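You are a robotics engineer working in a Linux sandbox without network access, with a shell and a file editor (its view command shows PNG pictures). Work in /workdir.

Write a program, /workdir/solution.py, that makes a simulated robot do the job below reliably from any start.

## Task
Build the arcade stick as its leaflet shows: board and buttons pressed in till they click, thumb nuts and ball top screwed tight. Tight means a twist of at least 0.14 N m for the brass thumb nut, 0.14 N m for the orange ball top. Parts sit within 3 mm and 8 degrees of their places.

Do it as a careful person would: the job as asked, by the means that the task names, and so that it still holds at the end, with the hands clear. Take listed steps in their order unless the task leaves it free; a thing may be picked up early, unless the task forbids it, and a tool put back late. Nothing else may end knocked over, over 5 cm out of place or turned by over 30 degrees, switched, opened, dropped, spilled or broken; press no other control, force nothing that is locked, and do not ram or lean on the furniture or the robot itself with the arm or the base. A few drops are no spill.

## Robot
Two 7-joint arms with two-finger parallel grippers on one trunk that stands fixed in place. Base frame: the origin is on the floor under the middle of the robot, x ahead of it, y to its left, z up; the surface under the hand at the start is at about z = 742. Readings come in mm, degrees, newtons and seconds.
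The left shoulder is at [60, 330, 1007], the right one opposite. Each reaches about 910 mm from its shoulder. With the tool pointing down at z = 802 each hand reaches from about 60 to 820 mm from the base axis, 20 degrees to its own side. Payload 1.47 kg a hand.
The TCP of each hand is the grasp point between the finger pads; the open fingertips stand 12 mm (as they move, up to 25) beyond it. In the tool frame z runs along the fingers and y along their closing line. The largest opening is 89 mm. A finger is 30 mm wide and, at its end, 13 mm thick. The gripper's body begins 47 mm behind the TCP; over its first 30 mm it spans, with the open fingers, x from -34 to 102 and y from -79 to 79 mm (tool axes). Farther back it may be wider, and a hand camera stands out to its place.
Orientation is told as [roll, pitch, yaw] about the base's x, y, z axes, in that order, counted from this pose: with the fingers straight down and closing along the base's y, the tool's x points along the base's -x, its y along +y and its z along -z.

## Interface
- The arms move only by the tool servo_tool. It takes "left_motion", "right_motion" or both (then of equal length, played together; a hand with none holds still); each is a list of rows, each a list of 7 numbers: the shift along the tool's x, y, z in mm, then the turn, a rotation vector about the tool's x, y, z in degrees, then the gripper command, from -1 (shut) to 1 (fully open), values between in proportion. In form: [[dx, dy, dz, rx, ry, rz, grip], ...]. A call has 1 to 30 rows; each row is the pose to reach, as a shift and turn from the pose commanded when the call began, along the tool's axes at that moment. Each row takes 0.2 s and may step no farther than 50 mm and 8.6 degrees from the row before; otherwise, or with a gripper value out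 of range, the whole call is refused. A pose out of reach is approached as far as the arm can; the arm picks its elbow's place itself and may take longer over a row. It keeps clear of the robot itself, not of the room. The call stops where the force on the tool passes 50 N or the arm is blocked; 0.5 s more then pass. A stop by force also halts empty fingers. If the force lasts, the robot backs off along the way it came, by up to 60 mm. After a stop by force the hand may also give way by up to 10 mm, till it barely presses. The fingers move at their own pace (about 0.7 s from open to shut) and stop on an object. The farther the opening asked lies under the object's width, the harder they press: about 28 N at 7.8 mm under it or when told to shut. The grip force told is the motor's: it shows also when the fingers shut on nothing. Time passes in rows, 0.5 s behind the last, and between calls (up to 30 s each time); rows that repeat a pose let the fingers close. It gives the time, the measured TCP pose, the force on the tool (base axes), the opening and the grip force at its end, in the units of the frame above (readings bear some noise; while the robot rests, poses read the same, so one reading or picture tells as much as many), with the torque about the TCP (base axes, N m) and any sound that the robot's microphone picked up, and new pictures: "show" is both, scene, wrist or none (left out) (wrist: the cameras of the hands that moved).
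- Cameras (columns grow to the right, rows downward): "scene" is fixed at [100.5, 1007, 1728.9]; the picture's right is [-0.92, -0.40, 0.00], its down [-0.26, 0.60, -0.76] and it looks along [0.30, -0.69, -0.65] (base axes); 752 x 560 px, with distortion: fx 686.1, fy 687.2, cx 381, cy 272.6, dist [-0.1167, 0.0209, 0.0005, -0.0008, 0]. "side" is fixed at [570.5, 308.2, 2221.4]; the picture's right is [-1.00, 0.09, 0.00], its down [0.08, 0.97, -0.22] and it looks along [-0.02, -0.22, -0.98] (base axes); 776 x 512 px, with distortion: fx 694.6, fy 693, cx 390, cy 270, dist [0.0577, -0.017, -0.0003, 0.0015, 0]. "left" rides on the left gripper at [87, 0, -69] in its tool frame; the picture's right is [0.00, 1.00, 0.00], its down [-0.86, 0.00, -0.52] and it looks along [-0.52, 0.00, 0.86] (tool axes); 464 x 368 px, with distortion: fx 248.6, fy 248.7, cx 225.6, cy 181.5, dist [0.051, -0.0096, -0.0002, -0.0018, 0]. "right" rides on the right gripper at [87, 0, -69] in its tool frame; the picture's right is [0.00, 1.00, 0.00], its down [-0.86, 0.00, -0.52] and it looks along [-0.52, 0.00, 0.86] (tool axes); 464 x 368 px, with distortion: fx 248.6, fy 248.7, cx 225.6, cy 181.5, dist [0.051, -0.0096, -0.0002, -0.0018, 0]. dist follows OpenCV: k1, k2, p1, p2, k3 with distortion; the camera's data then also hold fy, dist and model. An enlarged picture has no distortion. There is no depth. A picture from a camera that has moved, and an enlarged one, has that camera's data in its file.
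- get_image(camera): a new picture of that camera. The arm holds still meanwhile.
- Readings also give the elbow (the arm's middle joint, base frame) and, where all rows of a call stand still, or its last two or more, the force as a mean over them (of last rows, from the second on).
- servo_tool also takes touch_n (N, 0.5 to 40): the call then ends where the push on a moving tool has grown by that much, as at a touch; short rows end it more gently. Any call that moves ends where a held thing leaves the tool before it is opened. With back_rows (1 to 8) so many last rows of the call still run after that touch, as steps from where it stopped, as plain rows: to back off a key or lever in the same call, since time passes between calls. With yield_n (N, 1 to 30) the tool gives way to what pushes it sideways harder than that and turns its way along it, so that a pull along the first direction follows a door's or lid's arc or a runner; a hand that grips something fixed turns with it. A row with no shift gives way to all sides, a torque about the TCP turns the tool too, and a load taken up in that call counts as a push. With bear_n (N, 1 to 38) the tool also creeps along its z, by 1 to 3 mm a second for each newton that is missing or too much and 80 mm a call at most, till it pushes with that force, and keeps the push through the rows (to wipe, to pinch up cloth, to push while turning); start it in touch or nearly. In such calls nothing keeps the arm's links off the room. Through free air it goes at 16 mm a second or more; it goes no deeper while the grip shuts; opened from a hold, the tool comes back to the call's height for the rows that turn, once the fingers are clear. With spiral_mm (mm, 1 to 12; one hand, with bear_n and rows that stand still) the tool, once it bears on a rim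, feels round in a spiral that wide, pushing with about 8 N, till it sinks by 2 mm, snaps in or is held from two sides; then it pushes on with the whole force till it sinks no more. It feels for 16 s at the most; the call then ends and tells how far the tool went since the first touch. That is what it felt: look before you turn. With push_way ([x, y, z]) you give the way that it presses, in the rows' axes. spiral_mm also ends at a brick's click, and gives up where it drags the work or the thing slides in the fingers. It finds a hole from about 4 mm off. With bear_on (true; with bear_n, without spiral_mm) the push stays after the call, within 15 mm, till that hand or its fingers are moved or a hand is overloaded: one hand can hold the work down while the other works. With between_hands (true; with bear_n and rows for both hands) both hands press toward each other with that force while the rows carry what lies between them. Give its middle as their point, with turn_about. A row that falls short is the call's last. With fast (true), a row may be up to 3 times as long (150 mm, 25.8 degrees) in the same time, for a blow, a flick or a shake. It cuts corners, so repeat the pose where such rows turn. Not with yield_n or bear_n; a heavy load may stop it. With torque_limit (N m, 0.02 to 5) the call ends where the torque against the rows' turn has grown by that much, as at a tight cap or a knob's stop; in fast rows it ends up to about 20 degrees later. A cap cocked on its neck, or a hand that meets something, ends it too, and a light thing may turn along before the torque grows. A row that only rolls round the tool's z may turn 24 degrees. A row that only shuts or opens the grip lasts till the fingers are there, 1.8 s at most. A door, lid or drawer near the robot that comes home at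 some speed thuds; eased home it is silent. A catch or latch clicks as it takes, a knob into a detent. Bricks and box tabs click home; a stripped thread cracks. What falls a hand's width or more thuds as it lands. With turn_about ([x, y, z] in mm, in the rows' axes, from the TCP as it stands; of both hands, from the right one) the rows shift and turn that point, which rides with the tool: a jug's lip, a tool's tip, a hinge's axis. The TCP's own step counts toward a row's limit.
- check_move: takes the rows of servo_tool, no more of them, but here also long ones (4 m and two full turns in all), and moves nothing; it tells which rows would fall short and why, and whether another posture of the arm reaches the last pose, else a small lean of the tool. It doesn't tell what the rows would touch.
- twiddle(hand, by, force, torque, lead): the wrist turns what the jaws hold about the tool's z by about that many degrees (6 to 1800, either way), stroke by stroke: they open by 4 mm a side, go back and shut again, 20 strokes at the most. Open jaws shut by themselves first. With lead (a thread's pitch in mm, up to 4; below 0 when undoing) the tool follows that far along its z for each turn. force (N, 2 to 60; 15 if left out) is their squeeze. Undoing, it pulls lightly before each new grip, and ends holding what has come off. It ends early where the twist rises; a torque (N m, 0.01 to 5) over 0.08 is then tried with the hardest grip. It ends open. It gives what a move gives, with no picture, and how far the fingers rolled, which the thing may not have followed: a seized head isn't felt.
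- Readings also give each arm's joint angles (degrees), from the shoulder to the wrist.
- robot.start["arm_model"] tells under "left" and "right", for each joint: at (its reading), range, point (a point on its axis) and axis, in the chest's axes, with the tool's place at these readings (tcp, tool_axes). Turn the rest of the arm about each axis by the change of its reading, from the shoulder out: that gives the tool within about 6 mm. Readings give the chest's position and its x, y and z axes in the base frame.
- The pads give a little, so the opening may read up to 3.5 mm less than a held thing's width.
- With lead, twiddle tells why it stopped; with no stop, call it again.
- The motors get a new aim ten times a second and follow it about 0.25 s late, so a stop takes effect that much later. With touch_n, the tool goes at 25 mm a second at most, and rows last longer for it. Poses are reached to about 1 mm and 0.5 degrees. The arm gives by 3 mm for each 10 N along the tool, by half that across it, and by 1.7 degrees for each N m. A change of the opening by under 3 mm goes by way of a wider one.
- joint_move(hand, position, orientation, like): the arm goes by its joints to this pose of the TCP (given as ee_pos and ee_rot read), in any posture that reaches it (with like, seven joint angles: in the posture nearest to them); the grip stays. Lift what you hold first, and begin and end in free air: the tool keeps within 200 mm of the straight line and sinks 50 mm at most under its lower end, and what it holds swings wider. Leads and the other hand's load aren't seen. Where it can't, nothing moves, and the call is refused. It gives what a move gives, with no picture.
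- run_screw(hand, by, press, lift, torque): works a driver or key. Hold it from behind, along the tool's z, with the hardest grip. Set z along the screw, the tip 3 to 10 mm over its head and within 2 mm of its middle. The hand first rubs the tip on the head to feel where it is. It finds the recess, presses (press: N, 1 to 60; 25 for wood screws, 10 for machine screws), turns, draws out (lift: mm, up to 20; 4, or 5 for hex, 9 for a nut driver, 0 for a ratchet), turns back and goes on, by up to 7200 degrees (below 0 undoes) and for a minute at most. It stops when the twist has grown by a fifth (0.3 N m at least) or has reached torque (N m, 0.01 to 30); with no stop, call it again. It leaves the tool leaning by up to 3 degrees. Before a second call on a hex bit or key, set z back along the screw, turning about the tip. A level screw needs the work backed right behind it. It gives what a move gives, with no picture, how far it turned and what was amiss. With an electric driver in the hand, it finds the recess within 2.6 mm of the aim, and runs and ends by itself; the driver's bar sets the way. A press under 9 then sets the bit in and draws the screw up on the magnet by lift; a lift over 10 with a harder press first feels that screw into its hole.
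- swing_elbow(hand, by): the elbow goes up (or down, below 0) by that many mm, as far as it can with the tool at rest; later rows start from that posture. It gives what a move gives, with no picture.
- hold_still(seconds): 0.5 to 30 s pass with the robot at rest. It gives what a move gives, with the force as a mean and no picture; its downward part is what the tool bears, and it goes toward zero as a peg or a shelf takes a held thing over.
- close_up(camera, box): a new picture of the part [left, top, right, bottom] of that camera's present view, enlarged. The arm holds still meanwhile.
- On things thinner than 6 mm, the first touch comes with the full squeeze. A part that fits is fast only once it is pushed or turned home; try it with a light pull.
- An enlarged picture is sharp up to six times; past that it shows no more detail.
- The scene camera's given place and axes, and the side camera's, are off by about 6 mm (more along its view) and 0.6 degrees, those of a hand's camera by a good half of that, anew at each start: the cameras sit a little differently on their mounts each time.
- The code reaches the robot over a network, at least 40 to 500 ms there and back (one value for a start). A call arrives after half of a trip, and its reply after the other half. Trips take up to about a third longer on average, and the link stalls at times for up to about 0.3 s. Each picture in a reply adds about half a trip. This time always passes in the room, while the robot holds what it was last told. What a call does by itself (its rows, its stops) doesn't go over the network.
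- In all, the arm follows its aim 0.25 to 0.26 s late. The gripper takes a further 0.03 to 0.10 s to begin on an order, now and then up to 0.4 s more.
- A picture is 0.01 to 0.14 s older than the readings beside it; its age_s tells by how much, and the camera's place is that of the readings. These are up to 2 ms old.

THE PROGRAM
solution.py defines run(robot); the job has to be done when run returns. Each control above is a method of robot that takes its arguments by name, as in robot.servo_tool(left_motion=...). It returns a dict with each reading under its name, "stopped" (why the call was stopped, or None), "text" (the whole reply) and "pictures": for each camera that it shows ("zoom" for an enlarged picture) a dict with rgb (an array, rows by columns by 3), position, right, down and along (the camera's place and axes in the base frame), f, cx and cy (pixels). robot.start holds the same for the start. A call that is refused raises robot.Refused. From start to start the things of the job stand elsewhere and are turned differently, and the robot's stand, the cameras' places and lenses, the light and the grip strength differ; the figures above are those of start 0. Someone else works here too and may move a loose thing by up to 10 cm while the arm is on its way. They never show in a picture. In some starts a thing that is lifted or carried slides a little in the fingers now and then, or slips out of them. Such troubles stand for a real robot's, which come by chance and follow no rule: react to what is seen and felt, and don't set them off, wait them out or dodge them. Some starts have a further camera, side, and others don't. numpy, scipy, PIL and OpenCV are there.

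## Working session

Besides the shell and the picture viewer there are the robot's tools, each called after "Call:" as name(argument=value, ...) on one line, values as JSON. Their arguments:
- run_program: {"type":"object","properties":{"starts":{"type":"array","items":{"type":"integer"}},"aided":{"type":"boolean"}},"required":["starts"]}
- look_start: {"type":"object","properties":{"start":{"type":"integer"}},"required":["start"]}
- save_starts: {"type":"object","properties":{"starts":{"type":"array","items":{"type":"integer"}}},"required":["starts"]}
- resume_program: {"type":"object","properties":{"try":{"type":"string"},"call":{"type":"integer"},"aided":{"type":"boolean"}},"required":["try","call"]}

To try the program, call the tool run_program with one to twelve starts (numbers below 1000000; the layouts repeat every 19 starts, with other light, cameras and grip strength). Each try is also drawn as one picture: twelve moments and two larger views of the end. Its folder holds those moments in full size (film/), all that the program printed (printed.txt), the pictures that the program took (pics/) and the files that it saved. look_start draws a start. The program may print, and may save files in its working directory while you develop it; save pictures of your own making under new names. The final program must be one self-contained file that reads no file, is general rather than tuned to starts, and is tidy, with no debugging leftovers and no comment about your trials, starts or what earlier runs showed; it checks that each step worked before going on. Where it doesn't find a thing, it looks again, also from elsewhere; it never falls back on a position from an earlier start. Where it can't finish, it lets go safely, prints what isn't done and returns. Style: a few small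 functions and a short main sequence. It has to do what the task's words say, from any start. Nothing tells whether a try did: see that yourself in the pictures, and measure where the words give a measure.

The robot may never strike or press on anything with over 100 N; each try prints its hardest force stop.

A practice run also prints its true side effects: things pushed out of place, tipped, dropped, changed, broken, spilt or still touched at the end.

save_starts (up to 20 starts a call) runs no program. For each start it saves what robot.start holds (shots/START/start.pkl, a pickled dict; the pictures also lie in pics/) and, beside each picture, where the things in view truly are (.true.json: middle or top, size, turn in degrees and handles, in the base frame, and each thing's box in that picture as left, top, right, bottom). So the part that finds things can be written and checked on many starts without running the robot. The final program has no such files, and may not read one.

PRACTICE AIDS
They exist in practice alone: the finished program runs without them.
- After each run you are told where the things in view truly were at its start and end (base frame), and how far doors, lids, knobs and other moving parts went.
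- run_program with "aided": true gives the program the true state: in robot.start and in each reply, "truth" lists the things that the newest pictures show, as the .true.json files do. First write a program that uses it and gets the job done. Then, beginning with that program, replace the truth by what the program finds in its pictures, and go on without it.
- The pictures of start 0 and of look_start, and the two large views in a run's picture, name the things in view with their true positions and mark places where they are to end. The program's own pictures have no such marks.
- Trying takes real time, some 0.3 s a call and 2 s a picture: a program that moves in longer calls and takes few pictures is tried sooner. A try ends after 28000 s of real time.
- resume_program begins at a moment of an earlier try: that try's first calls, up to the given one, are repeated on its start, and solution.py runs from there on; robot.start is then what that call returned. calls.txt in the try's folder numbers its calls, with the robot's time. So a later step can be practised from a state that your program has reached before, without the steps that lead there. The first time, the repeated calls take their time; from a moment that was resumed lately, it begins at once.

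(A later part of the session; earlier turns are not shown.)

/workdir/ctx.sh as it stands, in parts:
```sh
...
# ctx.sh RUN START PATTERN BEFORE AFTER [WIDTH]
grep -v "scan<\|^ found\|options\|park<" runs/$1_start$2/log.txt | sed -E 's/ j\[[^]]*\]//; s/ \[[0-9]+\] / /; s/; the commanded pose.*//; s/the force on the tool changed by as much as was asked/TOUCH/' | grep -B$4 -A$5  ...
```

Call:
run_program(starts=[20,21,28,29,30,34,36,24,31,32,33,23])

```text
start 20: the program ran to its end; ended at 2807 s after 1064 calls; force stops 0; side effects: none; picture: runs/019_start20/film.png
truly, at the start (base frame, mm): arcade stick case middle [342.0, -184.0, 775.0], turned -94.0 degrees; lever unit middle [483.0, -36.0, 783.0], turned -85.0 degrees; top panel middle [305.0, 109.0, 763.0], turned -85.0 degrees; orange shaft sleeve middle [422.0, 10.0, 757.0], turned -39.0 degrees; black dust washer middle [525.0, 148.0, 763.0], turned 90.0 degrees; green encoder board middle [517.0, 62.0, 766.0], turned -90.0 degrees; brass thumb nut middle [350.0, 315.0, 748.0], turned 138.0 degrees; brass thumb nut middle [560.0, 327.0, 748.0], turned -42.0 degrees; brass thumb nut middle [599.0, 243.0, 748.0], turned -108.0 degrees; brass thumb nut middle [511.0, -109.0, 748.0], turned 28.0 degrees; red arcade button middle [538.0, -197.0, 759.0], turned -152.0 degrees; red arcade button middle [545.0, -264.0, 759.0], turned 100.0 degrees; yellow arcade button middle [464.0, -111.0, 759.0], turned 90.0 degrees; yellow arcade button middle [450.0, -439.0, 759.0], turned 61.0 degrees; green arcade button middle [389.0, -380.0, 759.0], turned -67.0 degrees; green arcade button middle [585.0, -54.0, 759.0], turned -59.0 degrees
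truly, at the end (base frame, mm): arcade stick case middle [341.0, -183.0, 775.0], turned -94.0 degrees; lever unit middle [343.0, -103.0, 790.0], turned -3.0 degrees; top panel middle [341.0, -184.0, 793.0], turned -94.0 degrees; orange shaft sleeve middle [343.0, -103.0, 806.0], turned 148.0 degrees; black dust washer middle [343.0, -103.0, 796.0], turned -154.0 degrees; green encoder board middle [346.0, -223.0, 760.0], turned -95.0 degrees; brass thumb nut middle [264.0, -296.0, 801.0], turned 2.0 degrees; brass thumb nut middle [400.0, -306.0, 801.0], turned 149.0 degrees; brass thumb nut middle [282.0, -60.0, 801.0], turned 86.0 degrees; brass thumb nut middle [417.0, -70.0, 801.0], turned 103.0 degrees; red arcade button middle [347.0, -174.0, 787.0], turned -108.0 degrees; red arcade button middle [309.0, -171.0, 787.0], turned -160.0 degrees; yellow arcade button middle [358.0, -211.0, 787.0], turned -169.0 degrees; yellow arcade button middle [320.0, -208.0, 787.0], turned 71.0 degrees; green arcade button middle [317.0, -244.0, 787.0], turned -29.0 degrees; green arcade button middle [355.0, -247.0, 787.0], turned -121.0 degrees
The arcade stick is built.

start 21: the program ran to its end; ended at 2618 s after 1081 calls; force stops 0; side effects: none; picture: runs/019_start21/film.png
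truly, at the start (base frame, mm): arcade stick case middle [384.0, -181.0, 775.0], turned -88.0 degrees; lever unit middle [539.0, -21.0, 783.0], turned -90.0 degrees; top panel middle [358.0, 116.0, 763.0], turned -99.0 degrees; orange shaft sleeve middle [635.0, -6.0, 757.0], turned 22.0 degrees; black dust washer middle [575.0, 148.0, 763.0], turned 90.0 degrees; green encoder board middle [567.0, 62.0, 766.0], turned -90.0 degrees; brass thumb nut middle [563.0, 409.0, 748.0], turned -149.0 degrees; brass thumb nut middle [639.0, 164.0, 748.0], turned 18.0 degrees; brass thumb nut middle [652.0, 311.0, 748.0], turned -88.0 degrees; brass thumb nut middle [581.0, -119.0, 748.0], turned 37.0 degrees; red arcade button middle [607.0, -185.0, 759.0], turned 79.0 degrees; red arcade button middle [694.0, -240.0, 759.0], turned 152.0 degrees; yellow arcade button middle [517.0, -174.0, 759.0], turned 143.0 degrees; yellow arcade button middle [517.0, -336.0, 759.0], turned -93.0 degrees; green arcade button middle [418.0, -390.0, 759.0], turned 169.0 degrees; green arcade button middle [517.0, -98.0, 759.0], turned -160.0 degrees
truly, at the end (base frame, mm): arcade stick case middle [384.0, -182.0, 775.0], turned -88.0 degrees; lever unit middle [377.0, -102.0, 790.0], turned -87.0 degrees; top panel middle [384.0, -182.0, 793.0], turned -88.0 degrees; orange shaft sleeve middle [377.0, -102.0, 806.0], turned 7.0 degrees; black dust washer middle [377.0, -102.0, 796.0], turned -42.0 degrees; green encoder board middle [393.0, -221.0, 760.0], turned -88.0 degrees; brass thumb nut middle [456.0, -297.0, 801.0], turned 59.0 degrees; brass thumb nut middle [312.0, -66.0, 801.0], turned 6.0 degrees; brass thumb nut middle [320.0, -302.0, 801.0], turned -180.0 degrees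; brass thumb nut middle [448.0, -61.0, 801.0], turned 174.0 degrees; red arcade button middle [389.0, -172.0, 787.0], turned -143.0 degrees; red arcade button middle [351.0, -173.0, 787.0], turned 9.0 degrees; yellow arcade button middle [366.0, -209.0, 787.0], turned -151.0 degrees; yellow arcade button middle [404.0, -207.0, 787.0], turned -17.0 degrees; green arcade button middle [368.0, -244.0, 787.0], turned -169.0 degrees; green arcade button middle [405.0, -243.0, 787.0], turned -97.0 degrees
Looking again: the white button has slipped out.
The arcade stick is built.

start 28: the program ran to its end; ended at 2308 s after 1064 calls; force stops 0; side effects: none; picture: runs/019_start28/film.png
truly, at the start (base frame, mm): arcade stick case middle [422.0, -324.0, 775.0], turned -86.0 degrees; lever unit middle [697.0, -446.0, 783.0], turned -92.0 degrees; top panel middle [404.0, -36.0, 763.0], turned -86.0 degrees; orange shaft sleeve middle [736.0, 132.0, 757.0], turned 59.0 degrees; black dust washer middle [622.0, 51.0, 763.0], turned 91.0 degrees; green encoder board middle [615.0, -35.0, 766.0], turned -89.0 degrees; brass thumb nut middle [558.0, 143.0, 756.0], turned 46.0 degrees; brass thumb nut middle [796.0, 218.0, 748.0], turned -20.0 degrees; brass thumb nut middle [700.0, 12.0, 748.0], turned -30.0 degrees; brass thumb nut middle [729.0, 233.0, 748.0], turned -28.0 degrees; red arcade button middle [586.0, -267.0, 759.0], turned 5.0 degrees; red arcade button middle [640.0, -535.0, 759.0], turned 3.0 degrees; yellow arcade button middle [557.0, -201.0, 759.0], turned -84.0 degrees; yellow arcade button middle [617.0, -417.0, 759.0], turned 18.0 degrees; green arcade button middle [589.0, -334.0, 759.0], turned 28.0 degrees; green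 arcade button middle [698.0, -299.0, 759.0], turned 164.0 degrees
truly, at the end (base frame, mm): arcade stick case middle [421.0, -324.0, 775.0], turned -86.0 degrees; lever unit middle [412.0, -245.0, 790.0], turned 5.0 degrees; top panel middle [421.0, -325.0, 793.0], turned -86.0 degrees; orange shaft sleeve middle [412.0, -245.0, 806.0], turned -60.0 degrees; black dust washer middle [411.0, -245.0, 796.0], turned 79.0 degrees; green encoder board middle [432.0, -364.0, 760.0], turned -87.0 degrees; brass thumb nut middle [481.0, -202.0, 801.0], turned -29.0 degrees; brass thumb nut middle [361.0, -447.0, 801.0], turned 149.0 degrees; brass thumb nut middle [345.0, -211.0, 801.0], turned 139.0 degrees; brass thumb nut middle [497.0, -437.0, 801.0], turned 111.0 degrees; red arcade button middle [425.0, -314.0, 787.0], turned 24.0 degrees; red arcade button middle [388.0, -317.0, 787.0], turned 174.0 degrees; yellow arcade button middle [442.0, -349.0, 787.0], turned -54.0 degrees; yellow arcade button middle [404.0, -352.0, 787.0], turned 52.0 degrees; green arcade button middle [444.0, -385.0, 787.0], turned 75.0 degrees; green arcade button middle [407.0, -388.0, 787.0], turned 153.0 degrees
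The arcade stick is built.

start 29: the program ran to its end; ended at 2226 s after 957 calls; force stops 0; side effects: none; picture: runs/019_start29/film.png
truly, at the start (base frame, mm): arcade stick case middle [323.0, -187.0, 775.0], turned -92.0 degrees; lever unit middle [459.0, -81.0, 783.0], turned 177.0 degrees; top panel middle [309.0, 119.0, 763.0], turned -92.0 degrees; orange shaft sleeve middle [426.0, 57.0, 757.0], turned -7.0 degrees; black dust washer middle [552.0, 120.0, 763.0], turned 89.0 degrees; green encoder board middle [543.0, 35.0, 766.0], turned -91.0 degrees; brass thumb nut middle [523.0, 346.0, 748.0], turned 129.0 degrees; brass thumb nut middle [481.0, 275.0, 752.0], turned 147.0 degrees; brass thumb nut middle [546.0, 157.0, 756.0], turned 127.0 degrees; brass thumb nut middle [370.0, 340.0, 748.0], turned 156.0 degrees; red arcade button middle [511.0, -164.0, 759.0], turned -100.0 degrees; red arcade button middle [457.0, -175.0, 759.0], turned 176.0 degrees; yellow arcade button middle [280.0, -373.0, 759.0], turned -137.0 degrees; yellow arcade button middle [358.0, -409.0, 759.0], turned 6.0 degrees; green arcade button middle [492.0, -259.0, 759.0], turned -57.0 degrees; green arcade button middle [544.0, -101.0, 759.0], turned 73.0 degrees
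truly, at the end (base frame, mm): arcade stick case middle [322.0, -186.0, 775.0], turned -92.0 degrees; lever unit middle [321.0, -106.0, 790.0], turned -91.0 degrees; top panel middle [321.0, -186.0, 793.0], turned -92.0 degrees; orange shaft sleeve middle [321.0, -106.0, 806.0], turned -42.0 degrees; black dust washer middle [321.0, -107.0, 796.0], turned 42.0 degrees; green encoder board middle [329.0, -227.0, 760.0], turned -93.0 degrees; brass thumb nut middle [394.0, -71.0, 801.0], turned -40.0 degrees; brass thumb nut middle [250.0, -302.0, 801.0], turned 42.0 degrees; brass thumb nut middle [386.0, -306.0, 801.0], turned 66.0 degrees; brass thumb nut middle [258.0, -66.0, 801.0], turned -12.0 degrees; red arcade button middle [327.0, -176.0, 787.0], turned 23.0 degrees; red arcade button middle [289.0, -175.0, 787.0], turned -98.0 degrees; yellow arcade button middle [302.0, -211.0, 787.0], turned 23.0 degrees; yellow arcade button middle [340.0, -212.0, 787.0], turned 94.0 degrees; green arcade button middle [338.0, -248.0, 787.0], turned 2.0 degrees; green arcade button middle [300.0, -247.0, 787.0], turned 28.0 degrees
The arcade stick is built.

start 30: the program ran to its end; ended at 1320 s after 723 calls; force stops 0; side effects: arc nut2 is still touched; picture: runs/019_start30/film.png
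truly, at the start (base frame, mm): arcade stick case middle [320.0, -284.0, 775.0], turned -93.0 degrees; lever unit middle [467.0, -126.0, 783.0], turned -7.0 degrees; top panel middle [299.0, 7.0, 763.0], turned -95.0 degrees; orange shaft sleeve middle [564.0, -134.0, 757.0], turned 118.0 degrees; black dust washer middle [525.0, 48.0, 763.0], turned 90.0 degrees; green encoder board middle [517.0, -38.0, 766.0], turned -90.0 degrees; brass thumb nut middle [592.0, 202.0, 748.0], turned 7.0 degrees; brass thumb nut middle [452.0, 206.0, 753.0], turned -2.0 degrees; brass thumb nut middle [591.0, 274.0, 748.0], turned 175.0 degrees; brass thumb nut middle [520.0, 238.0, 748.0], turned -50.0 degrees; red arcade button middle [531.0, -252.0, 759.0], turned 78.0 degrees; red arcade button middle [474.0, -315.0, 759.0], turned -130.0 degrees; yellow arcade button middle [545.0, -188.0, 759.0], turned 21.0 degrees; yellow arcade button middle [538.0, -511.0, 759.0], turned 85.0 degrees; green arcade button middle [374.0, -497.0, 759.0], turned -151.0 degrees; green arcade button middle [633.0, -448.0, 759.0], turned 111.0 degrees
truly, at the end (base frame, mm): arcade stick case middle [319.0, -283.0, 775.0], turned -93.0 degrees; lever unit middle [319.0, -203.0, 790.0], turned -3.0 degrees; top panel middle [319.0, -284.0, 793.0], turned -92.0 degrees; orange shaft sleeve middle [564.0, -134.0, 757.0], turned 118.0 degrees; black dust washer middle [525.0, 48.0, 763.0], turned 90.0 degrees; green encoder board middle [326.0, -323.0, 760.0], turned -92.0 degrees; brass thumb nut middle [392.0, -168.0, 801.0], turned -68.0 degrees; brass thumb nut middle [452.0, 206.0, 753.0], turned -2.0 degrees; brass thumb nut middle [353.0, 520.0, 984.0], turned 176.0 degrees; brass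 thumb nut middle [257.0, -162.0, 801.0], turned 126.0 degrees; red arcade button middle [531.0, -252.0, 759.0], turned 78.0 degrees; red arcade button middle [474.0, -315.0, 759.0], turned -130.0 degrees; yellow arcade button middle [545.0, -188.0, 759.0], turned 21.0 degrees; yellow arcade button middle [538.0, -511.0, 759.0], turned 85.0 degrees; green arcade button middle [374.0, -497.0, 759.0], turned -151.0 degrees; green arcade button middle [633.0, -448.0, 759.0], turned 111.0 degrees
Looking again: no hand can get there.
Looking again: no hand can get there.
Looking again: no hand can get there.
Looking again: no hand can get there.
Looking again: no hand can get there.
Looking again: no hand can get there.
Looking again: no hand can get there.
Stopped, since no hand can get there. Not done: thumb nut, thumb nut, red button, red button, yellow button, yellow button, green button, green button, blue button, blue button, white button, white button, sleeve, dust washer, ball top.

start 34: the program ran to its end; ended at 2444 s after 1106 calls; force stops 0; side effects: none; picture: runs/019_start34/film.png
truly, at the start (base frame, mm): arcade stick case middle [310.0, -205.0, 775.0], turned -92.0 degrees; lever unit middle [651.0, 286.0, 783.0], turned -175.0 degrees; top panel middle [312.0, 145.0, 763.0], turned -98.0 degrees; orange shaft sleeve middle [578.0, 265.0, 757.0], turned 24.0 degrees; black dust washer middle [525.0, 148.0, 763.0], turned 90.0 degrees; green encoder board middle [517.0, 62.0, 766.0], turned -90.0 degrees; brass thumb nut middle [462.0, 155.0, 756.0], turned -118.0 degrees; brass thumb nut middle [447.0, -67.0, 748.0], turned 169.0 degrees; brass thumb nut middle [465.0, 38.0, 756.0], turned 36.0 degrees; brass thumb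 nut middle [543.0, -37.0, 748.0], turned -37.0 degrees; red arcade button middle [515.0, -359.0, 759.0], turned -178.0 degrees; red arcade button middle [533.0, -103.0, 759.0], turned -91.0 degrees; yellow arcade button middle [546.0, -168.0, 759.0], turned 168.0 degrees; yellow arcade button middle [607.0, -391.0, 759.0], turned 59.0 degrees; green arcade button middle [423.0, -375.0, 759.0], turned -64.0 degrees; green arcade button middle [446.0, -225.0, 759.0], turned -31.0 degrees
truly, at the end (base frame, mm): arcade stick case middle [310.0, -205.0, 775.0], turned -91.0 degrees; lever unit middle [308.0, -125.0, 790.0], turned 89.0 degrees; top panel middle [310.0, -205.0, 793.0], turned -91.0 degrees; orange shaft sleeve middle [308.0, -125.0, 806.0], turned 15.0 degrees; black dust washer middle [308.0, -125.0, 796.0], turned -47.0 degrees; green encoder board middle [317.0, -245.0, 760.0], turned -92.0 degrees; brass thumb nut middle [239.0, -321.0, 801.0], turned 152.0 degrees; brass thumb nut middle [381.0, -89.0, 801.0], turned -164.0 degrees; brass thumb nut middle [375.0, -325.0, 801.0], turned 65.0 degrees; brass thumb nut middle [245.0, -85.0, 801.0], turned -9.0 degrees; red arcade button middle [277.0, -194.0, 787.0], turned -84.0 degrees; red arcade button middle [315.0, -195.0, 787.0], turned -106.0 degrees; yellow arcade button middle [328.0, -232.0, 787.0], turned -46.0 degrees; yellow arcade button middle [290.0, -231.0, 787.0], turned 76.0 degrees; green arcade button middle [289.0, -267.0, 787.0], turned -66.0 degrees; green arcade button middle [327.0, -268.0, 787.0], turned 43.0 degrees
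Looking again: the green button has slipped out.
The arcade stick is built.

start 36: the program ran to its end; ended at 2824 s after 1059 calls; force stops 0; side effects: none; picture: runs/019_start36/film.png
truly, at the start (base frame, mm): arcade stick case middle [364.0, -220.0, 775.0], turned -89.0 degrees; lever unit middle [514.0, -134.0, 783.0], turned 139.0 degrees; top panel middle [354.0, 68.0, 763.0], turned -97.0 degrees; orange shaft sleeve middle [671.0, 191.0, 757.0], turned -68.0 degrees; black dust washer middle [575.0, 98.0, 763.0], turned 90.0 degrees; green encoder board middle [567.0, 12.0, 766.0], turned -90.0 degrees; brass thumb nut middle [635.0, 260.0, 748.0], turned -143.0 degrees; brass thumb nut middle [497.0, -3.0, 756.0], turned -23.0 degrees; brass thumb nut middle [555.0, 271.0, 748.0], turned 135.0 degrees; brass thumb nut middle [406.0, 286.0, 748.0], turned 169.0 degrees; red arcade button middle [555.0, -301.0, 759.0], turned 75.0 degrees; red arcade button middle [527.0, -242.0, 759.0], turned -143.0 degrees; yellow arcade button middle [539.0, -61.0, 759.0], turned 93.0 degrees; yellow arcade button middle [435.0, -454.0, 759.0], turned -140.0 degrees; green arcade button middle [636.0, -384.0, 759.0], turned 115.0 degrees; green arcade button middle [530.0, -387.0, 759.0], turned -57.0 degrees
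truly, at the end (base frame, mm): arcade stick case middle [363.0, -220.0, 775.0], turned -89.0 degrees; lever unit middle [358.0, -140.0, 790.0], turned -88.0 degrees; top panel middle [364.0, -221.0, 793.0], turned -89.0 degrees; orange shaft sleeve middle [357.0, -140.0, 806.0], turned 136.0 degrees; black dust washer middle [357.0, -140.0, 796.0], turned -58.0 degrees; green encoder board middle [372.0, -260.0, 760.0], turned -88.0 degrees; brass thumb nut middle [293.0, -104.0, 801.0], turned 127.0 degrees; brass thumb nut middle [298.0, -339.0, 801.0], turned -67.0 degrees; brass thumb nut middle [429.0, -101.0, 801.0], turned -91.0 degrees; brass thumb nut middle [434.0, -337.0, 801.0], turned -43.0 degrees; red arcade button middle [331.0, -211.0, 787.0], turned 120.0 degrees; red arcade button middle [369.0, -211.0, 787.0], turned -128.0 degrees; yellow arcade button middle [383.0, -246.0, 787.0], turned 137.0 degrees; yellow arcade button middle [345.0, -247.0, 787.0], turned -43.0 degrees; green arcade button middle [346.0, -283.0, 787.0], turned -95.0 degrees; green arcade button middle [384.0, -282.0, 787.0], turned 6.0 degrees
Looking again: the right hand didn't get there: stopped in row 7 (right hand): the held thing left the tool; the commanded pose is now the measured one.
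The arcade stick is built.

start 24: the program ran to its end; ended at 2641 s after 1151 calls; force stops 0; side effects: none; picture: runs/019_start24/film.png
truly, at the start (base frame, mm): arcade stick case middle [363.0, -236.0, 775.0], turned 85.0 degrees; lever unit middle [518.0, -98.0, 783.0], turned -6.0 degrees; top panel middle [382.0, 64.0, 763.0], turned -90.0 degrees; orange shaft sleeve middle [522.0, 21.0, 765.0], turned 65.0 degrees; black dust washer middle [569.0, 111.0, 763.0], turned 91.0 degrees; green encoder board middle [562.0, 24.0, 766.0], turned -89.0 degrees; brass thumb nut middle [556.0, 199.0, 756.0], turned 33.0 degrees; brass thumb nut middle [626.0, 131.0, 748.0], turned -84.0 degrees; brass thumb nut middle [689.0, 220.0, 748.0], turned -116.0 degrees; brass thumb nut middle [509.0, 118.0, 756.0], turned 93.0 degrees; red arcade button middle [709.0, -367.0, 759.0], turned -57.0 degrees; red arcade button middle [633.0, -506.0, 759.0], turned 13.0 degrees; yellow arcade button middle [561.0, -179.0, 759.0], turned 85.0 degrees; yellow arcade button middle [606.0, -437.0, 759.0], turned -112.0 degrees; green arcade button middle [540.0, -403.0, 759.0], turned 83.0 degrees; green arcade button middle [632.0, -170.0, 759.0], turned 98.0 degrees
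truly, at the end (base frame, mm): arcade stick case middle [362.0, -235.0, 775.0], turned 85.0 degrees; lever unit middle [359.0, -315.0, 790.0], turned -4.0 degrees; top panel middle [363.0, -236.0, 793.0], turned 85.0 degrees; orange shaft sleeve middle [359.0, -316.0, 806.0], turned 69.0 degrees; black dust washer middle [359.0, -316.0, 796.0], turned 26.0 degrees; green encoder board middle [358.0, -195.0, 760.0], turned 84.0 degrees; brass thumb nut middle [441.0, -124.0, 801.0], turned -79.0 degrees; brass thumb nut middle [283.0, -347.0, 801.0], turned -141.0 degrees; brass thumb nut middle [419.0, -359.0, 801.0], turned 145.0 degrees; brass thumb nut middle [306.0, -112.0, 801.0], turned -36.0 degrees; red arcade button middle [357.0, -246.0, 787.0], turned 59.0 degrees; red arcade button middle [395.0, -249.0, 787.0], turned 93.0 degrees; yellow arcade button middle [346.0, -208.0, 787.0], turned -115.0 degrees; yellow arcade button middle [384.0, -212.0, 787.0], turned -107.0 degrees; green arcade button middle [387.0, -176.0, 787.0], turned 163.0 degrees; green arcade button middle [350.0, -173.0, 787.0], turned 109.0 degrees
Looking again: the lever unit has moved.
Looking again: the left hand didn't get there: stopped in row 7 (left hand): the held thing left the tool; the commanded pose is now the measured one.
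The arcade stick is built.

start 31: the program ran to its end; ended at 2880 s after 1243 calls; force stops 0; side effects: none; picture: runs/019_start31/film.png
truly, at the start (base frame, mm): arcade stick case middle [322.0, -209.0, 775.0], turned 81.0 degrees; lever unit middle [475.0, 20.0, 783.0], turned 40.0 degrees; top panel middle [324.0, 187.0, 763.0], turned -83.0 degrees; orange shaft sleeve middle [359.0, 381.0, 757.0], turned -78.0 degrees; black dust washer middle [524.0, 213.0, 763.0], turned 90.0 degrees; green encoder board middle [515.0, 127.0, 766.0], turned -90.0 degrees; brass thumb nut middle [503.0, 275.0, 756.0], turned -154.0 degrees; brass thumb nut middle [733.0, 323.0, 748.0], turned 33.0 degrees; brass thumb nut middle [626.0, 311.0, 748.0], turned 109.0 degrees; brass thumb nut middle [468.0, 216.0, 756.0], turned -103.0 degrees; red arcade button middle [607.0, -285.0, 759.0], turned 97.0 degrees; red arcade button middle [474.0, -214.0, 759.0], turned -152.0 degrees; yellow arcade button middle [392.0, -4.0, 759.0], turned -177.0 degrees; yellow arcade button middle [548.0, -243.0, 759.0], turned -152.0 degrees; green arcade button middle [610.0, -230.0, 759.0], turned 17.0 degrees; green arcade button middle [310.0, 0.0, 759.0], turned -156.0 degrees
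truly, at the end (base frame, mm): arcade stick case middle [322.0, -208.0, 775.0], turned 81.0 degrees; lever unit middle [313.0, -288.0, 790.0], turned 82.0 degrees; top panel middle [322.0, -209.0, 793.0], turned 81.0 degrees; orange shaft sleeve middle [313.0, -288.0, 806.0], turned 154.0 degrees; black dust washer middle [314.0, -288.0, 796.0], turned -113.0 degrees; green encoder board middle [320.0, -168.0, 760.0], turned 81.0 degrees; brass thumb nut middle [273.0, -81.0, 801.0], turned 124.0 degrees; brass thumb nut middle [407.0, -102.0, 801.0], turned 116.0 degrees; brass thumb nut middle [236.0, -315.0, 801.0], turned -157.0 degrees; brass thumb nut middle [371.0, -336.0, 801.0], turned 142.0 degrees; red arcade button middle [315.0, -218.0, 787.0], turned 132.0 degrees; red arcade button middle [353.0, -224.0, 787.0], turned -147.0 degrees; yellow arcade button middle [344.0, -186.0, 787.0], turned -143.0 degrees; yellow arcade button middle [307.0, -180.0, 787.0], turned -84.0 degrees; green arcade button middle [312.0, -145.0, 787.0], turned 139.0 degrees; green arcade button middle [350.0, -150.0, 787.0], turned -132.0 degrees
Looking again: the right hand didn't get there: stopped in row 16 (right hand): the held thing left the tool; the commanded pose is now the measured one.
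Looking again: the right hand didn't get there: stopped in row 12 (right hand): the held thing left the tool; the commanded pose is now the measured one.
Looking again: the left hand didn't get there: stopped in row 10 (left hand): the held thing left the tool; the commanded pose is now the measured one.
The arcade stick is built.

start 32: the program ran to its end; ended at 2706 s after 1161 calls; force stops 0; side effects: none; picture: runs/019_start32/film.png
truly, at the start (base frame, mm): arcade stick case middle [332.0, -62.0, 775.0], turned 90.0 degrees; lever unit middle [477.0, 51.0, 783.0], turned -85.0 degrees; top panel middle [309.0, 225.0, 763.0], turned -97.0 degrees; orange shaft sleeve middle [573.0, 280.0, 757.0], turned -60.0 degrees; black dust washer middle [525.0, 248.0, 763.0], turned 90.0 degrees; green encoder board middle [517.0, 162.0, 766.0], turned -90.0 degrees; brass thumb nut middle [613.0, 319.0, 748.0], turned 54.0 degrees; brass thumb nut middle [447.0, 188.0, 756.0], turned -97.0 degrees; brass thumb nut middle [461.0, 446.0, 748.0], turned -72.0 degrees; brass thumb nut middle [562.0, 324.0, 753.0], turned -88.0 degrees; red arcade button middle [459.0, -271.0, 759.0], turned 94.0 degrees; red arcade button middle [651.0, -225.0, 759.0], turned 136.0 degrees; yellow arcade button middle [552.0, 84.0, 759.0], turned -136.0 degrees; yellow arcade button middle [522.0, -140.0, 759.0], turned -131.0 degrees; green arcade button middle [466.0, -43.0, 759.0], turned 153.0 degrees; green arcade button middle [455.0, -194.0, 759.0], turned -86.0 degrees
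truly, at the end (base frame, mm): arcade stick case middle [332.0, -61.0, 775.0], turned 90.0 degrees; lever unit middle [336.0, -141.0, 790.0], turned -179.0 degrees; top panel middle [333.0, -61.0, 793.0], turned 90.0 degrees; orange shaft sleeve middle [336.0, -141.0, 806.0], turned -150.0 degrees; black dust washer middle [337.0, -141.0, 796.0], turned -44.0 degrees; green encoder board middle [324.0, -21.0, 760.0], turned 90.0 degrees; brass thumb nut middle [400.0, -179.0, 801.0], turned 158.0 degrees; brass thumb nut middle [265.0, 57.0, 801.0], turned -174.0 degrees; brass thumb nut middle [264.0, -179.0, 801.0], turned 170.0 degrees; brass thumb nut middle [401.0, 57.0, 801.0], turned 70.0 degrees; red arcade button middle [328.0, -71.0, 787.0], turned 153.0 degrees; red arcade button middle [366.0, -71.0, 787.0], turned 135.0 degrees; yellow arcade button middle [352.0, -35.0, 787.0], turned -144.0 degrees; yellow arcade button middle [314.0, -35.0, 787.0], turned 2.0 degrees; green arcade button middle [352.0, 1.0, 787.0], turned 67.0 degrees; green arcade button middle [314.0, 1.0, 787.0], turned 153.0 degrees
Looking again: no yellow button is in sight.
Looking again: no hand can get there.
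The arcade stick is built.

start 33: the program ran to its end; ended at 2640 s after 1088 calls; force stops 0; side effects: none; picture: runs/019_start33/film.png
truly, at the start (base frame, mm): arcade stick case middle [317.0, -189.0, 775.0], turned 97.0 degrees; lever unit middle [499.0, -21.0, 783.0], turned -85.0 degrees; top panel middle [288.0, 152.0, 763.0], turned -90.0 degrees; orange shaft sleeve middle [661.0, 241.0, 757.0], turned -161.0 degrees; black dust washer middle [525.0, 148.0, 763.0], turned 90.0 degrees; green encoder board middle [517.0, 62.0, 766.0], turned -90.0 degrees; brass thumb nut middle [462.0, 183.0, 756.0], turned 89.0 degrees; brass thumb nut middle [469.0, 78.0, 756.0], turned 59.0 degrees; brass thumb nut middle [621.0, 348.0, 748.0], turned -13.0 degrees; brass thumb nut middle [576.0, 40.0, 748.0], turned -26.0 degrees; red arcade button middle [471.0, -226.0, 759.0], turned 102.0 degrees; red arcade button middle [516.0, -313.0, 759.0], turned -100.0 degrees; yellow arcade button middle [524.0, -155.0, 759.0], turned 109.0 degrees; yellow arcade button middle [461.0, -292.0, 759.0], turned -170.0 degrees; green arcade button middle [341.0, -373.0, 759.0], turned -29.0 degrees; green arcade button middle [566.0, -61.0, 759.0], turned 73.0 degrees
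truly, at the end (base frame, mm): arcade stick case middle [316.0, -189.0, 775.0], turned 98.0 degrees; lever unit middle [330.0, -268.0, 790.0], turned -81.0 degrees; top panel middle [317.0, -190.0, 793.0], turned 98.0 degrees; orange shaft sleeve middle [330.0, -268.0, 806.0], turned -32.0 degrees; black dust washer middle [330.0, -268.0, 796.0], turned 52.0 degrees; green encoder board middle [303.0, -150.0, 760.0], turned 98.0 degrees; brass thumb nut middle [368.0, -63.0, 801.0], turned -21.0 degrees; brass thumb nut middle [233.0, -81.0, 801.0], turned 92.0 degrees; brass thumb nut middle [399.0, -297.0, 801.0], turned -99.0 degrees; brass thumb nut middle [264.0, -315.0, 801.0], turned -69.0 degrees; red arcade button middle [351.0, -195.0, 787.0], turned -144.0 degrees; red arcade button middle [313.0, -200.0, 787.0], turned -19.0 degrees; yellow arcade button middle [332.0, -161.0, 787.0], turned 177.0 degrees; yellow arcade button middle [294.0, -166.0, 787.0], turned -88.0 degrees; green arcade button middle [327.0, -126.0, 787.0], turned 10.0 degrees; green arcade button middle [290.0, -131.0, 787.0], turned 45.0 degrees
Looking again: the left hand didn't get there: stopped in row 9 (left hand): the held thing left the tool; the commanded pose is now the measured one.
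The arcade stick is built.

start 23: the program ran to its end; ended at 3132 s after 1274 calls; force stops 0; side effects: none; picture: runs/019_start23/film.png
truly, at the start (base frame, mm): arcade stick case middle [465.0, -231.0, 775.0], turned -94.0 degrees; lever unit middle [635.0, -82.0, 783.0], turned -112.0 degrees; top panel middle [449.0, 94.0, 763.0], turned -90.0 degrees; orange shaft sleeve middle [518.0, 253.0, 757.0], turned 149.0 degrees; black dust washer middle [675.0, 98.0, 763.0], turned 90.0 degrees; green encoder board middle [667.0, 12.0, 766.0], turned -90.0 degrees; brass thumb nut middle [766.0, 226.0, 748.0], turned 154.0 degrees; brass thumb nut middle [744.0, 136.0, 748.0], turned -30.0 degrees; brass thumb nut middle [612.0, 294.0, 748.0], turned -157.0 degrees; brass thumb nut middle [622.0, 163.0, 756.0], turned -92.0 degrees; red arcade button middle [741.0, 31.0, 759.0], turned -81.0 degrees; red arcade button middle [826.0, -306.0, 759.0], turned 44.0 degrees; yellow arcade button middle [640.0, -267.0, 759.0], turned 49.0 degrees; yellow arcade button middle [517.0, -421.0, 759.0], turned -78.0 degrees; green arcade button middle [730.0, -401.0, 759.0], turned 11.0 degrees; green arcade button middle [656.0, -337.0, 759.0], turned 40.0 degrees
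truly, at the end (base frame, mm): arcade stick case middle [464.0, -231.0, 775.0], turned -94.0 degrees; lever unit middle [466.0, -151.0, 790.0], turned -3.0 degrees; top panel middle [464.0, -231.0, 793.0], turned -94.0 degrees; orange shaft sleeve middle [465.0, -151.0, 806.0], turned 14.0 degrees; black dust washer middle [465.0, -151.0, 796.0], turned -79.0 degrees; green encoder board middle [469.0, -272.0, 760.0], turned -94.0 degrees; brass thumb nut middle [388.0, -344.0, 801.0], turned -32.0 degrees; brass thumb nut middle [524.0, -354.0, 801.0], turned -76.0 degrees; brass thumb nut middle [540.0, -118.0, 801.0], turned 49.0 degrees; brass thumb nut middle [404.0, -109.0, 801.0], turned 168.0 degrees; red arcade button middle [469.0, -222.0, 787.0], turned -151.0 degrees; red arcade button middle [432.0, -219.0, 787.0], turned 160.0 degrees; yellow arcade button middle [481.0, -259.0, 787.0], turned 106.0 degrees; yellow arcade button middle [443.0, -256.0, 787.0], turned -51.0 degrees; green arcade button middle [440.0, -292.0, 787.0], turned 130.0 degrees; green arcade button middle [478.0, -295.0, 787.0], turned 5.0 degrees
Looking again: no hand can get there.
Looking again: the left hand didn't get there: stopped in row 17 (left hand): the force on the tool changed by as much as was asked; the commanded pose now lies on the row's line, as far along as the tool got.
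Looking again: the left hand didn't get there: stopped in row 17 (left hand): the force on the tool changed by as much as was asked; the commanded pose now lies on the row's line, as far along as the tool got.
Looking again: the left hand didn't get there: stopped in row 4 (left hand): the force on the tool changed by as much as was asked; the commanded pose now lies on the row's line, as far along as the tool got.
Looking again: the left hand didn't get there: stopped in row 6 (left hand): the held thing left the tool; the commanded pose is now the measured one.
Looking again: the red button has moved.
Looking again: no hand can get there.
The arcade stick is built.
```

```bash
cd /workdir && python3 sm.py 019; for s in 20 21 28 29 30 34 36 24 31 32 33 23; do tail -1 runs/019_start$s/log.txt; done; ls runs/019_start20 | grep -v "^k"; ls runs/019_start20/film; du -sh runs/019_start20
```

```text
20 pre: 0l:S 1b:!+ 2t: 3t:(1070)(1070)(76T)(180)(213T)(180)(184T)(180)(2T)(180)(267T)(150T) 4t:(1090)(1070)(21T)(2T) 5t:D(1070)(1080)(244T)(180)(2T)(22T) 6t:S(1170)(1056)(2T)(180)(96T)(180)(216T)(180)(244T)(180)(2T)(180)(295T)(1T) 7r:* 8r:* 9y:* 10y:* 11g:* 12g:* 13b:D* 14b:* 15w:* 16w:* 17s:SSRS 18d: 19b:(1050)(342T)(2T)
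21 pre: 0l: 1b:+ 2t: 3t:(1070)(1080)(37T)(2T) 4t:D(1090)(1080)(12T)(2T) 5t:DS(1240)(929T)(180)(2T)(180)(28T)(81T) 6t:(1100)(1080)(64T)(180)(1T)(59T) 7r:* 8r:* 9y:* 10y:* 11g:* 12g:* 13b:* 14b:* 15w:* 16w:! 16w:!* 17s:D 18d: 19b:(1080)(312T)(2T)
23 pre: 0l: 1b:+ 2t:![travel<go_to]![travel<go_to]![travel<go_to]![travel<go_to]! 2t:! 3t:(1050)(1080)(42T)(2T) 4t:S(1080)(1080)(11T)(2T) 5t:D(1070)(1080)(37T)(2T) 6t:D(1110)(1031T)(2T) 7r:! 7r:!D* 8r:D* 9y:* 10y:* 11g:* 12g:* 13b:* 14b:* 15w:* 16w:* 17s:! 17s: 18d: 19b:(1070)(354T)(2T)
24 pre: 0l:! 0l:! 1b:* 2t:J[travel<go_to]! 2t:! 3t:S(1080)(1060)(41T)(61T) 4t:D(1060)(1080)(32T)(89T) 5t:S(1080)(1080)(21T)(1T) 6t:S(1070)(1080)(31T)(31T) 7r:* 8r:* 9y:* 10y:* 11g:D* 12g:* 13b:* 14b:* 15w:* 16w:* 17s: 18d: 19b:(1110)(318T)(2T)
28 pre: 0l: 1b:!+ 2t: 3t:(1060)(1080)(42T)(2T) 4t:D(1070)(1080)(48T)(2T) 5t:D(1070)(1080)(11T)(2T) 6t:D(1110)(1032T)(64T) 7r:* 8r:* 9y:* 10y:* 11g:* 12g:D* 13b:* 14b:* 15w:* 16w:* 17s:S 18d:S 19b:(1070)(365T)(2T)
29 pre: 0l:S 1b:+ 2t: 3t:(1080)(1080)(12T)(2T) 4t:(1090)(1080)(21T)(29T) 5t:(1110)(1032T)(1T) 6t:D(1070)(1080)(31T)(2T) 7r:* 8r:* 9y:* 10y:* 11g:* 12g:* 13b:* 14b:* 15w:* 16w:* 17s: 18d: 19b:(1050)(342T)(2T)
30 pre: 0l: 1b:* 2t: 3t:(1070)(1080)(260T)(103T) 4t:(1080)(1080)(599)(390)(191T)(180)(596T)(2T) 5t:!!!!!!!!!!
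31 pre: 0l:<thud>[travel<go_to]! 0l:![travel<go_to]! 0l:![lower<close] 1b:* 2t:JJJ[travel<go_to]! 2t:!S 3t:(820)(1080)(260T)(1T) 4t:(1110)(1031T)(2T) 5t:[lower<close](1050)(1110)(11T)(2T) 6t:D(1080)(1080)(42T)(2T) 7r:* 8r:* 9y:* 10y:* 11g:* 12g:* 13b:* 14b:* 15w:* 16w:* 17s:S 18d: 19b:(1110)(312T)(2T)
32 pre: 0l:S 1b:+ 2t:JJ 3t:(1080)(1080)(21T)(2T) 4t:(1070)(1080)(21T)(2T) 5t:(1040)(1080)(190T)(2T) 6t:D(1050)(1080)(135T)(2T) 7r:* 8r:* 9y:* 10y:!! 10y:* 11g:* 12g:* 13b:* 14b:* 15w:* 16w:* 17s:! 17s: 18d:S 19b:(1080)(312T)(2T)
33 pre: 0l: 1b:+ 2t:[travel<go_to]! 2t:! 3t:S(1160)(1065)(2T)(180)(455T)(1T) 4t:DS(1070)(1080)(304T)(29T) 5t:(1110)(1080)(2T)(180)(61T)(180)(223T)(180)(29T)(161T) 6t:(1080)(1080)(22T)(1T) 7r:* 8r:* 9y:* 10y:* 11g:* 12g:* 13b:* 14b:* 15w:* 16w:* 17s:S 18d:S 19b:(1110)(312T)(2T)
34 pre: 0l: 1b:!+ 2t: 3t:(1060)(1080)(48T)(1T) 4t:(1110)(1031T)(0T) 5t:(1070)(1071T)(1T) 6t:(1070)(1070)(21T)(1T) 7r:* 8r:* 9y:* 10y:* 11g:! 11g:!* 12g:* 13b:* 14b:* 15w:* 16w:* 17s: 18d: 19b:(1080)(312T)(2T)
36 pre: 0l:[travel<go_to]! 0l:!! 1b:+ 2t: 3t:D(1080)(1080)(37T)(2T) 4t:(1080)(1080)(11T)(1T) 5t:D(1070)(1070)(42T)(180)(1T)(22T) 6t:(1090)(1080)(2T)(1T) 7r:* 8r:* 9y:* 10y:* 11g:* 12g:* 13b:* 14b:* 15w:* 16w:* 17s:S 18d:S 19b:(1080)(312T)(2T)
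END t2806 [4926] cpu 167
END t2618 [4124] cpu 181
END t2308 [3636] cpu 162
END t2226 [3393] cpu 145
END t1320 [2463] cpu 87
END t2444 [3693] cpu 189
END t2824 [4254] cpu 201
END t2641 [4407] cpu 243
END t2880 [4679] cpu 348
END t2706 [4366] cpu 226
END t2640 [4637] cpu 180
END t3132 [4939] cpu 268
calls.txt
film
film.png
log.txt
pics
printed.txt
solution.py
00_0s.png
01_56s.png
02_99s.png
03_172s.png
04_331s.png
05_623s.png
06_882s.png
07_1273s.png
08_1594s.png
09_1997s.png
10_2333s.png
11_2807s.png
82M	runs/019_start20
```

View /workdir/runs/019_start23/film.png

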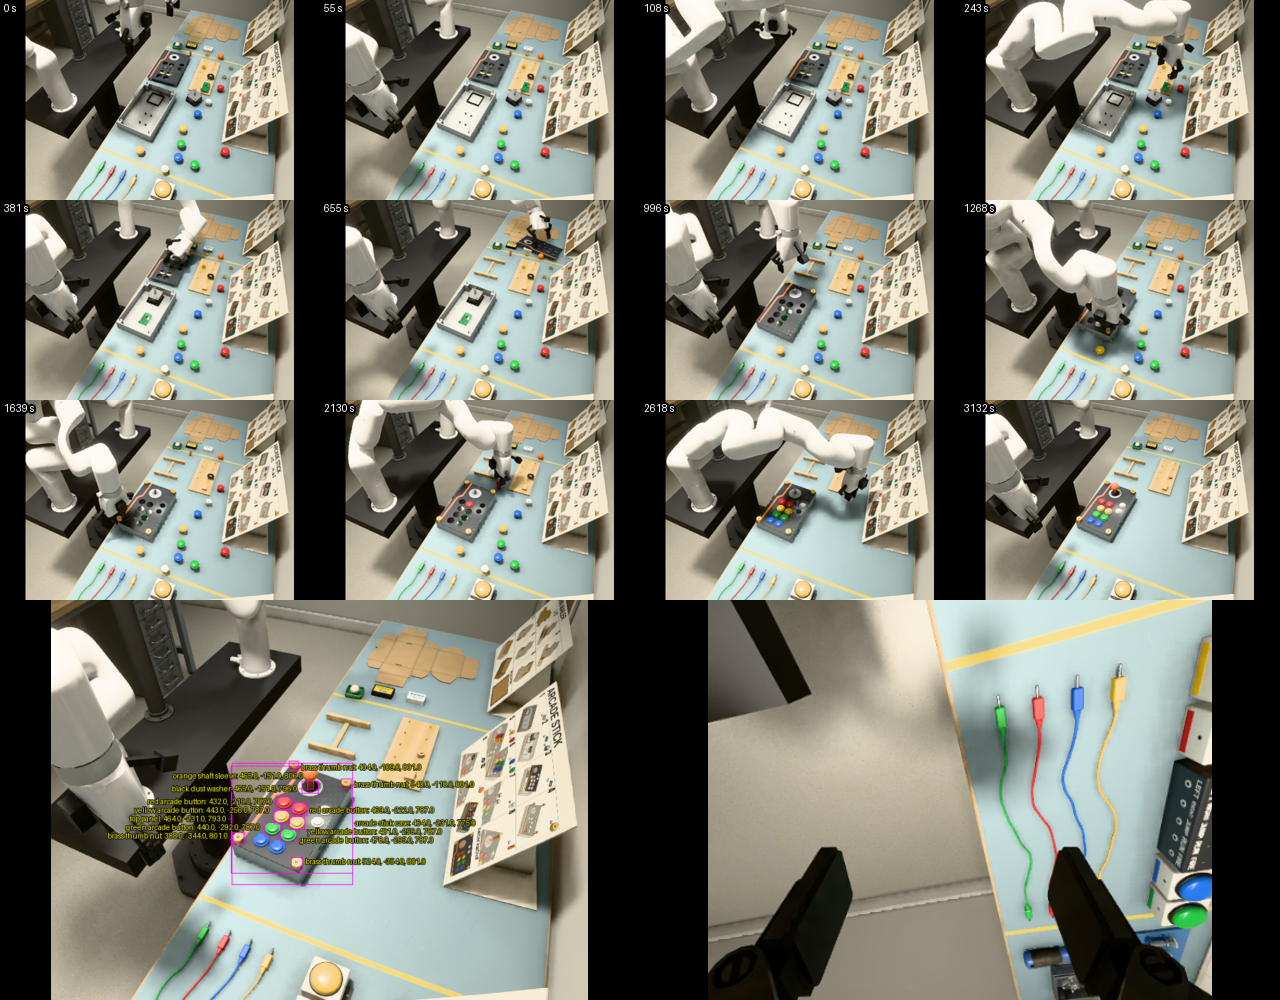

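```bash
cd /workdir && grep -n -m1 "STEP 5" runs/019_start30/log.txt; awk '/STEP 5/{f=1} f' runs/019_start30/log.txt | head -40 | sed -E 's/; the commanded pose.*//' | cut -c1-260; awk '/STEP 5/{f=1} f' runs/019_start30/log.txt | grep "check " | cut -c1-330 | sort | uniq -c | sort -rn | head -5
```

```text
329:STEP 5 thumb nut (118, 68, 53.0) t1183 [2009] cpu 79
STEP 5 thumb nut (118, 68, 53.0) t1183 [2009] cpu 79
   options inspect [(0, 'l', 0, 0), (0, 'l', 15, 0), (0, 'l', 30, 0), (0, 'l', 45, 0)]
    t1188 [2012] r park<use<go_to_best [349.4, -520.5, 1007.6] [0.0, 0.0, -103.2] F[-0.8, -0.9, -0.5] o88.5 j[16, -35, -40, 134, -22, 75, -89] 
    t1192 [2015] l travel<go_to_best [576.7, 245.0, 875.8] [0.1, 0.0, 60.2] F[0.7, -0.3, 0.0] o88.9 j[134, -31, -117, 111, -33, 59, -88] 
   options inspect [(0, 'l', 0, 0), (0, 'l', 120, 0), (0, 'l', 135, 0), (0, 'l', 150, 0)]
    t1196 [2020] l travel<go_to_best [607.5, 246.9, 876.7] [-0.3, 0.2, 119.7] F[-0.1, -0.2, -0.2] o88.9 j[144, -31, -128, 104, -29, 59, -33] 
  k044_id_thumb q 0.85 [590.61, 273.44, 742.0] yaw -0.0 tilt 0.0 moved [0.61, -0.56, -0.0]
   options take [(0, 'l', 90, 0, True), (0, 'l', 90, 0, True), (0, 'r', 90, 0, True), (0, 'r', 90, 0, True)]
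    t1201 [2027] l travel<go_to_best [589.1, 272.8, 814.6] [0.2, 0.0, 105.0] F[-0.5, 0.3, 0.2] o88.9 j[140, -35, -129, 111, -35, 51, -46] 
    t1203 [2028] l work_fingers<take<mount<mount [589.0, 272.9, 814.7] [0.2, 0.0, 105.0] F[0.6, 1.8, -0.1] o35.6 j[140, -35, -129, 111, -35, 51, -46] 
  k045_take_thumb q 0.87 [590.73, 273.51, 742.0] yaw -0.0 tilt 0.0 moved [0.12, 0.07, 0.0]
    t1205 [2032] l settle<close_on<take [590.8, 274.6, 785.7] [-0.1, -0.4, 105.1] F[-0.2, 0.9, 0.2] o35.6 j[143, -37, -133, 111, -37, 48, -44] 
    t1207 [2033] l settle<close_on<take [590.3, 273.7, 784.9] [0.2, 0.0, 105.1] F[-0.1, 0.0, 0.6] o35.6 j[143, -38, -133, 111, -37, 48, -44] 
    t1209 [2035] l lower<close_on<take [591.7, 273.5, 771.0] [0.2, 0.0, 105.1] F[-0.7, 1.1, -0.2] o35.6 j[144, -40, -134, 111, -39, 47, -43] 
    t1210 [2036] l work_fingers<close_on<take<mount [591.6, 273.5, 770.8] [0.0, 0.2, 105.1] F[0.8, -0.1, -0.9] o21.8 j[144, -39, -134, 111, -39, 46, -43] 
    t1212 [2039] l close_on<take<mount [590.9, 274.1, 801.8] [0.0, 0.2, 105.1] F[-0.1, -0.7, -0.1] o21.8 j[141, -36, -130, 111, -36, 49, -45] 
  k046_check_grasp_thumb q 0.74 [590.73, 274.32, 773.0] yaw 105.0 tilt 0.0 moved [0.69, 0.21, -0.0]
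      free q 0.82 [590.83, 274.88, 772.44] yaw 105.0 tilt 1.0 moved [0.79, 0.77, -0.56]
   options set_down [(15, 'l', 0, 0), (15, 'l', 15, 0), (15, 'l', 30, 0), (15, 'l', 45, 0)]
    check left_ left hand would fall short: row 5, 6, 7, 8, 9, 10, 11, 12, 13, 14 (row 5: joint 1 at its end (1 is at the shoulder); short by 29.0 mm and 3.0 degrees; another posture of the arm reaches the last pose)
    check left_ left hand would fall short: row 5, 6, 7, 8, 9, 10, 11, 12, 13, 14 (row 5: joint 1 at its end (1 is at the shoulder); short by 29.0 mm and 4.0 degrees; another posture of the arm reaches the last pose)
    check left_ left hand would fall short: row 5, 6, 7, 8, 9, 10, 11, 12, 13, 14 (row 5: joint 1 at its end (1 is at the shoulder); short by 29.0 mm and 2.0 degrees; another posture of the arm reaches the last pose)
    check left_ left hand would fall short: row 5, 6, 7, 8, 9, 10, 11, 12, 13, 14 (row 5: joint 1 at its end (1 is at the shoulder); short by 29.0 mm and 5.0 degrees; another posture of the arm reaches the last pose)
    check left_ left hand would fall short: row 5, 6, 7, 8, 9, 10, 11, 12, 13, 14 (row 5: joint 1 at its end (1 is at the shoulder); short by 29.0 mm and 1.0 degrees; another posture of the arm reaches the last pose)
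    check left_ left hand would fall short: row 5, 6, 7, 8, 9, 10, 11, 12, 13, 14 (row 5: joint 1 at its end (1 is at the shoulder); short by 28.0 mm and 6.0 degrees; another posture of the arm reaches the last pose)
    check left_ left hand would fall short: row 5, 6, 7, 8, 9, 10, 11, 12, 13, 14 (row 5: joint 1 at its end (1 is at the shoulder); short by 28.0 mm and 0.0 degrees; another posture of the arm reaches the last pose)
    check left_ left hand would fall short: row 5, 6, 7, 8, 9, 10, 11, 12, 13, 14 (row 5: joint 1 at its end (1 is at the shoulder); short by 43.0 mm and 5.0 degrees; another posture of the arm reaches the last pose)
    check left_ left hand would fall short: row 5, 6, 7, 8, 9, 10, 11, 12, 13, 14 (row 5: joint 1 at its end (1 is at the shoulder); short by 43.0 mm and 6.0 degrees; another posture of the arm reaches the last pose)
    check left_ left hand would fall short: row 5, 6, 7, 8, 9, 10, 11, 12, 13, 14 (row 5: joint 1 at its end (1 is at the shoulder); short by 21.0 mm and 2.0 degrees; another posture of the arm reaches the last pose)
    check left_ left hand would fall short: row 5, 6, 7, 8, 9, 10, 11, 12, 13, 14 (row 5: joint 1 at its end (1 is at the shoulder); short by 36.0 mm and 4.0 degrees; another posture of the arm reaches the last pose)
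    check left_ left hand would fall short: row 5, 6, 7, 8, 9, 10, 11, 12, 13, 14 (row 5: joint 1 at its end (1 is at the shoulder); short by 49.0 mm and 5.0 degrees; another posture of the arm reaches the last pose)
    check left_ left hand would fall short: row 5, 6, 7, 8, 9, 10, 11, 12, 13, 14 (row 5: joint 1 at its end (1 is at the shoulder); short by 43.0 mm and 3.0 degrees; another posture of the arm reaches the last pose)
    check left_ left hand would fall short: row 5, 6, 7, 8, 9, 10, 11, 12, 13, 14 (row 5: joint 1 at its end (1 is at the shoulder); short by 36.0 mm and 5.0 degrees; another posture of the arm reaches the last pose)
    check left_ left hand would fall short: row 5, 6, 7, 8, 9, 10, 11, 12, 13, 14 (row 5: joint 1 at its end (1 is at the shoulder); short by 9.0 mm and 1.0 degrees; another posture of the arm reaches the last pose)
    check left_ left hand would fall short: row 5, 6, 7, 8, 9, 10, 11, 12, 13, 14 (row 5: joint 1 at its end (1 is at the shoulder); short by 28.0 mm and 1.0 degrees; another posture of the arm reaches the last pose)
    check left_ left hand would fall short: row 5, 6, 7, 8, 9, 10, 11, 12, 13, 14 (row 5: joint 1 at its end (1 is at the shoulder); short by 49.0 mm and 3.0 degrees; another posture of the arm reaches the last pose)
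    check left_ left hand would fall short: row 5, 6, 7, 8, 9, 10, 11, 12, 13, 14 (row 5: joint 1 at its end (1 is at the shoulder); short by 21.0 mm and 3.0 degrees; another posture of the arm reaches the last pose)
    check left_ left hand would fall short: row 5, 6, 7, 8, 9, 10, 11, 12, 13, 14 (row 5: joint 1 at its end (1 is at the shoulder); short by 14.0 mm and 2.0 degrees; another posture of the arm reaches the last pose)
    check left_ left hand would fall short: row 5, 6, 7, 8, 9, 10, 11, 12, 13, 14 (row 5: joint 1 at its end (1 is at the shoulder); short by 21.0 mm and 2.0 degrees; another posture of the arm reaches the last pose)
    check left_ left hand would fall short: row 5, 6, 7, 8, 9, 10, 11, 12, 13, 14 (row 5: joint 1 at its end (1 is at the shoulder); short by 43.0 mm and 8.0 degrees; another posture of the arm reaches the last pose)
     18     check left_ left hand would fall short: row 5, 6, 7, 8, 9, 10, 11, 12, 13, 14 (row 5: joint 1 at its end (1 is at the shoulder); short by 9.0 mm and 1.0 degrees; another posture of the arm reaches the last pose)
     18     check left_ left hand would fall short: row 5, 6, 7, 8, 9, 10, 11, 12, 13, 14 (row 5: joint 1 at its end (1 is at the shoulder); short by 21.0 mm and 2.0 degrees; another posture of the arm reaches the last pose)
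     18     check left_ left hand would fall short: row 5, 6, 7, 8, 9, 10, 11, 12, 13, 14 (row 5: joint 1 at its end (1 is at the shoulder); short by 14.0 mm and 2.0 degrees; another posture of the arm reaches the last pose)
      9     check left_ left hand would fall short: row 5, 6, 7, 8, 9, 10, 11, 12, 13, 14 (row 5: joint 1 at its end (1 is at the shoulder); short by 9.0 mm and 2.0 degrees; another posture of the arm reaches the last pose)
      9     check left_ left hand would fall short: row 5, 6, 7, 8, 9, 10, 11, 12, 13, 14 (row 5: joint 1 at its end (1 is at the shoulder); short by 9.0 mm and 0.0 degrees; another posture of the arm reaches the last pose)
```

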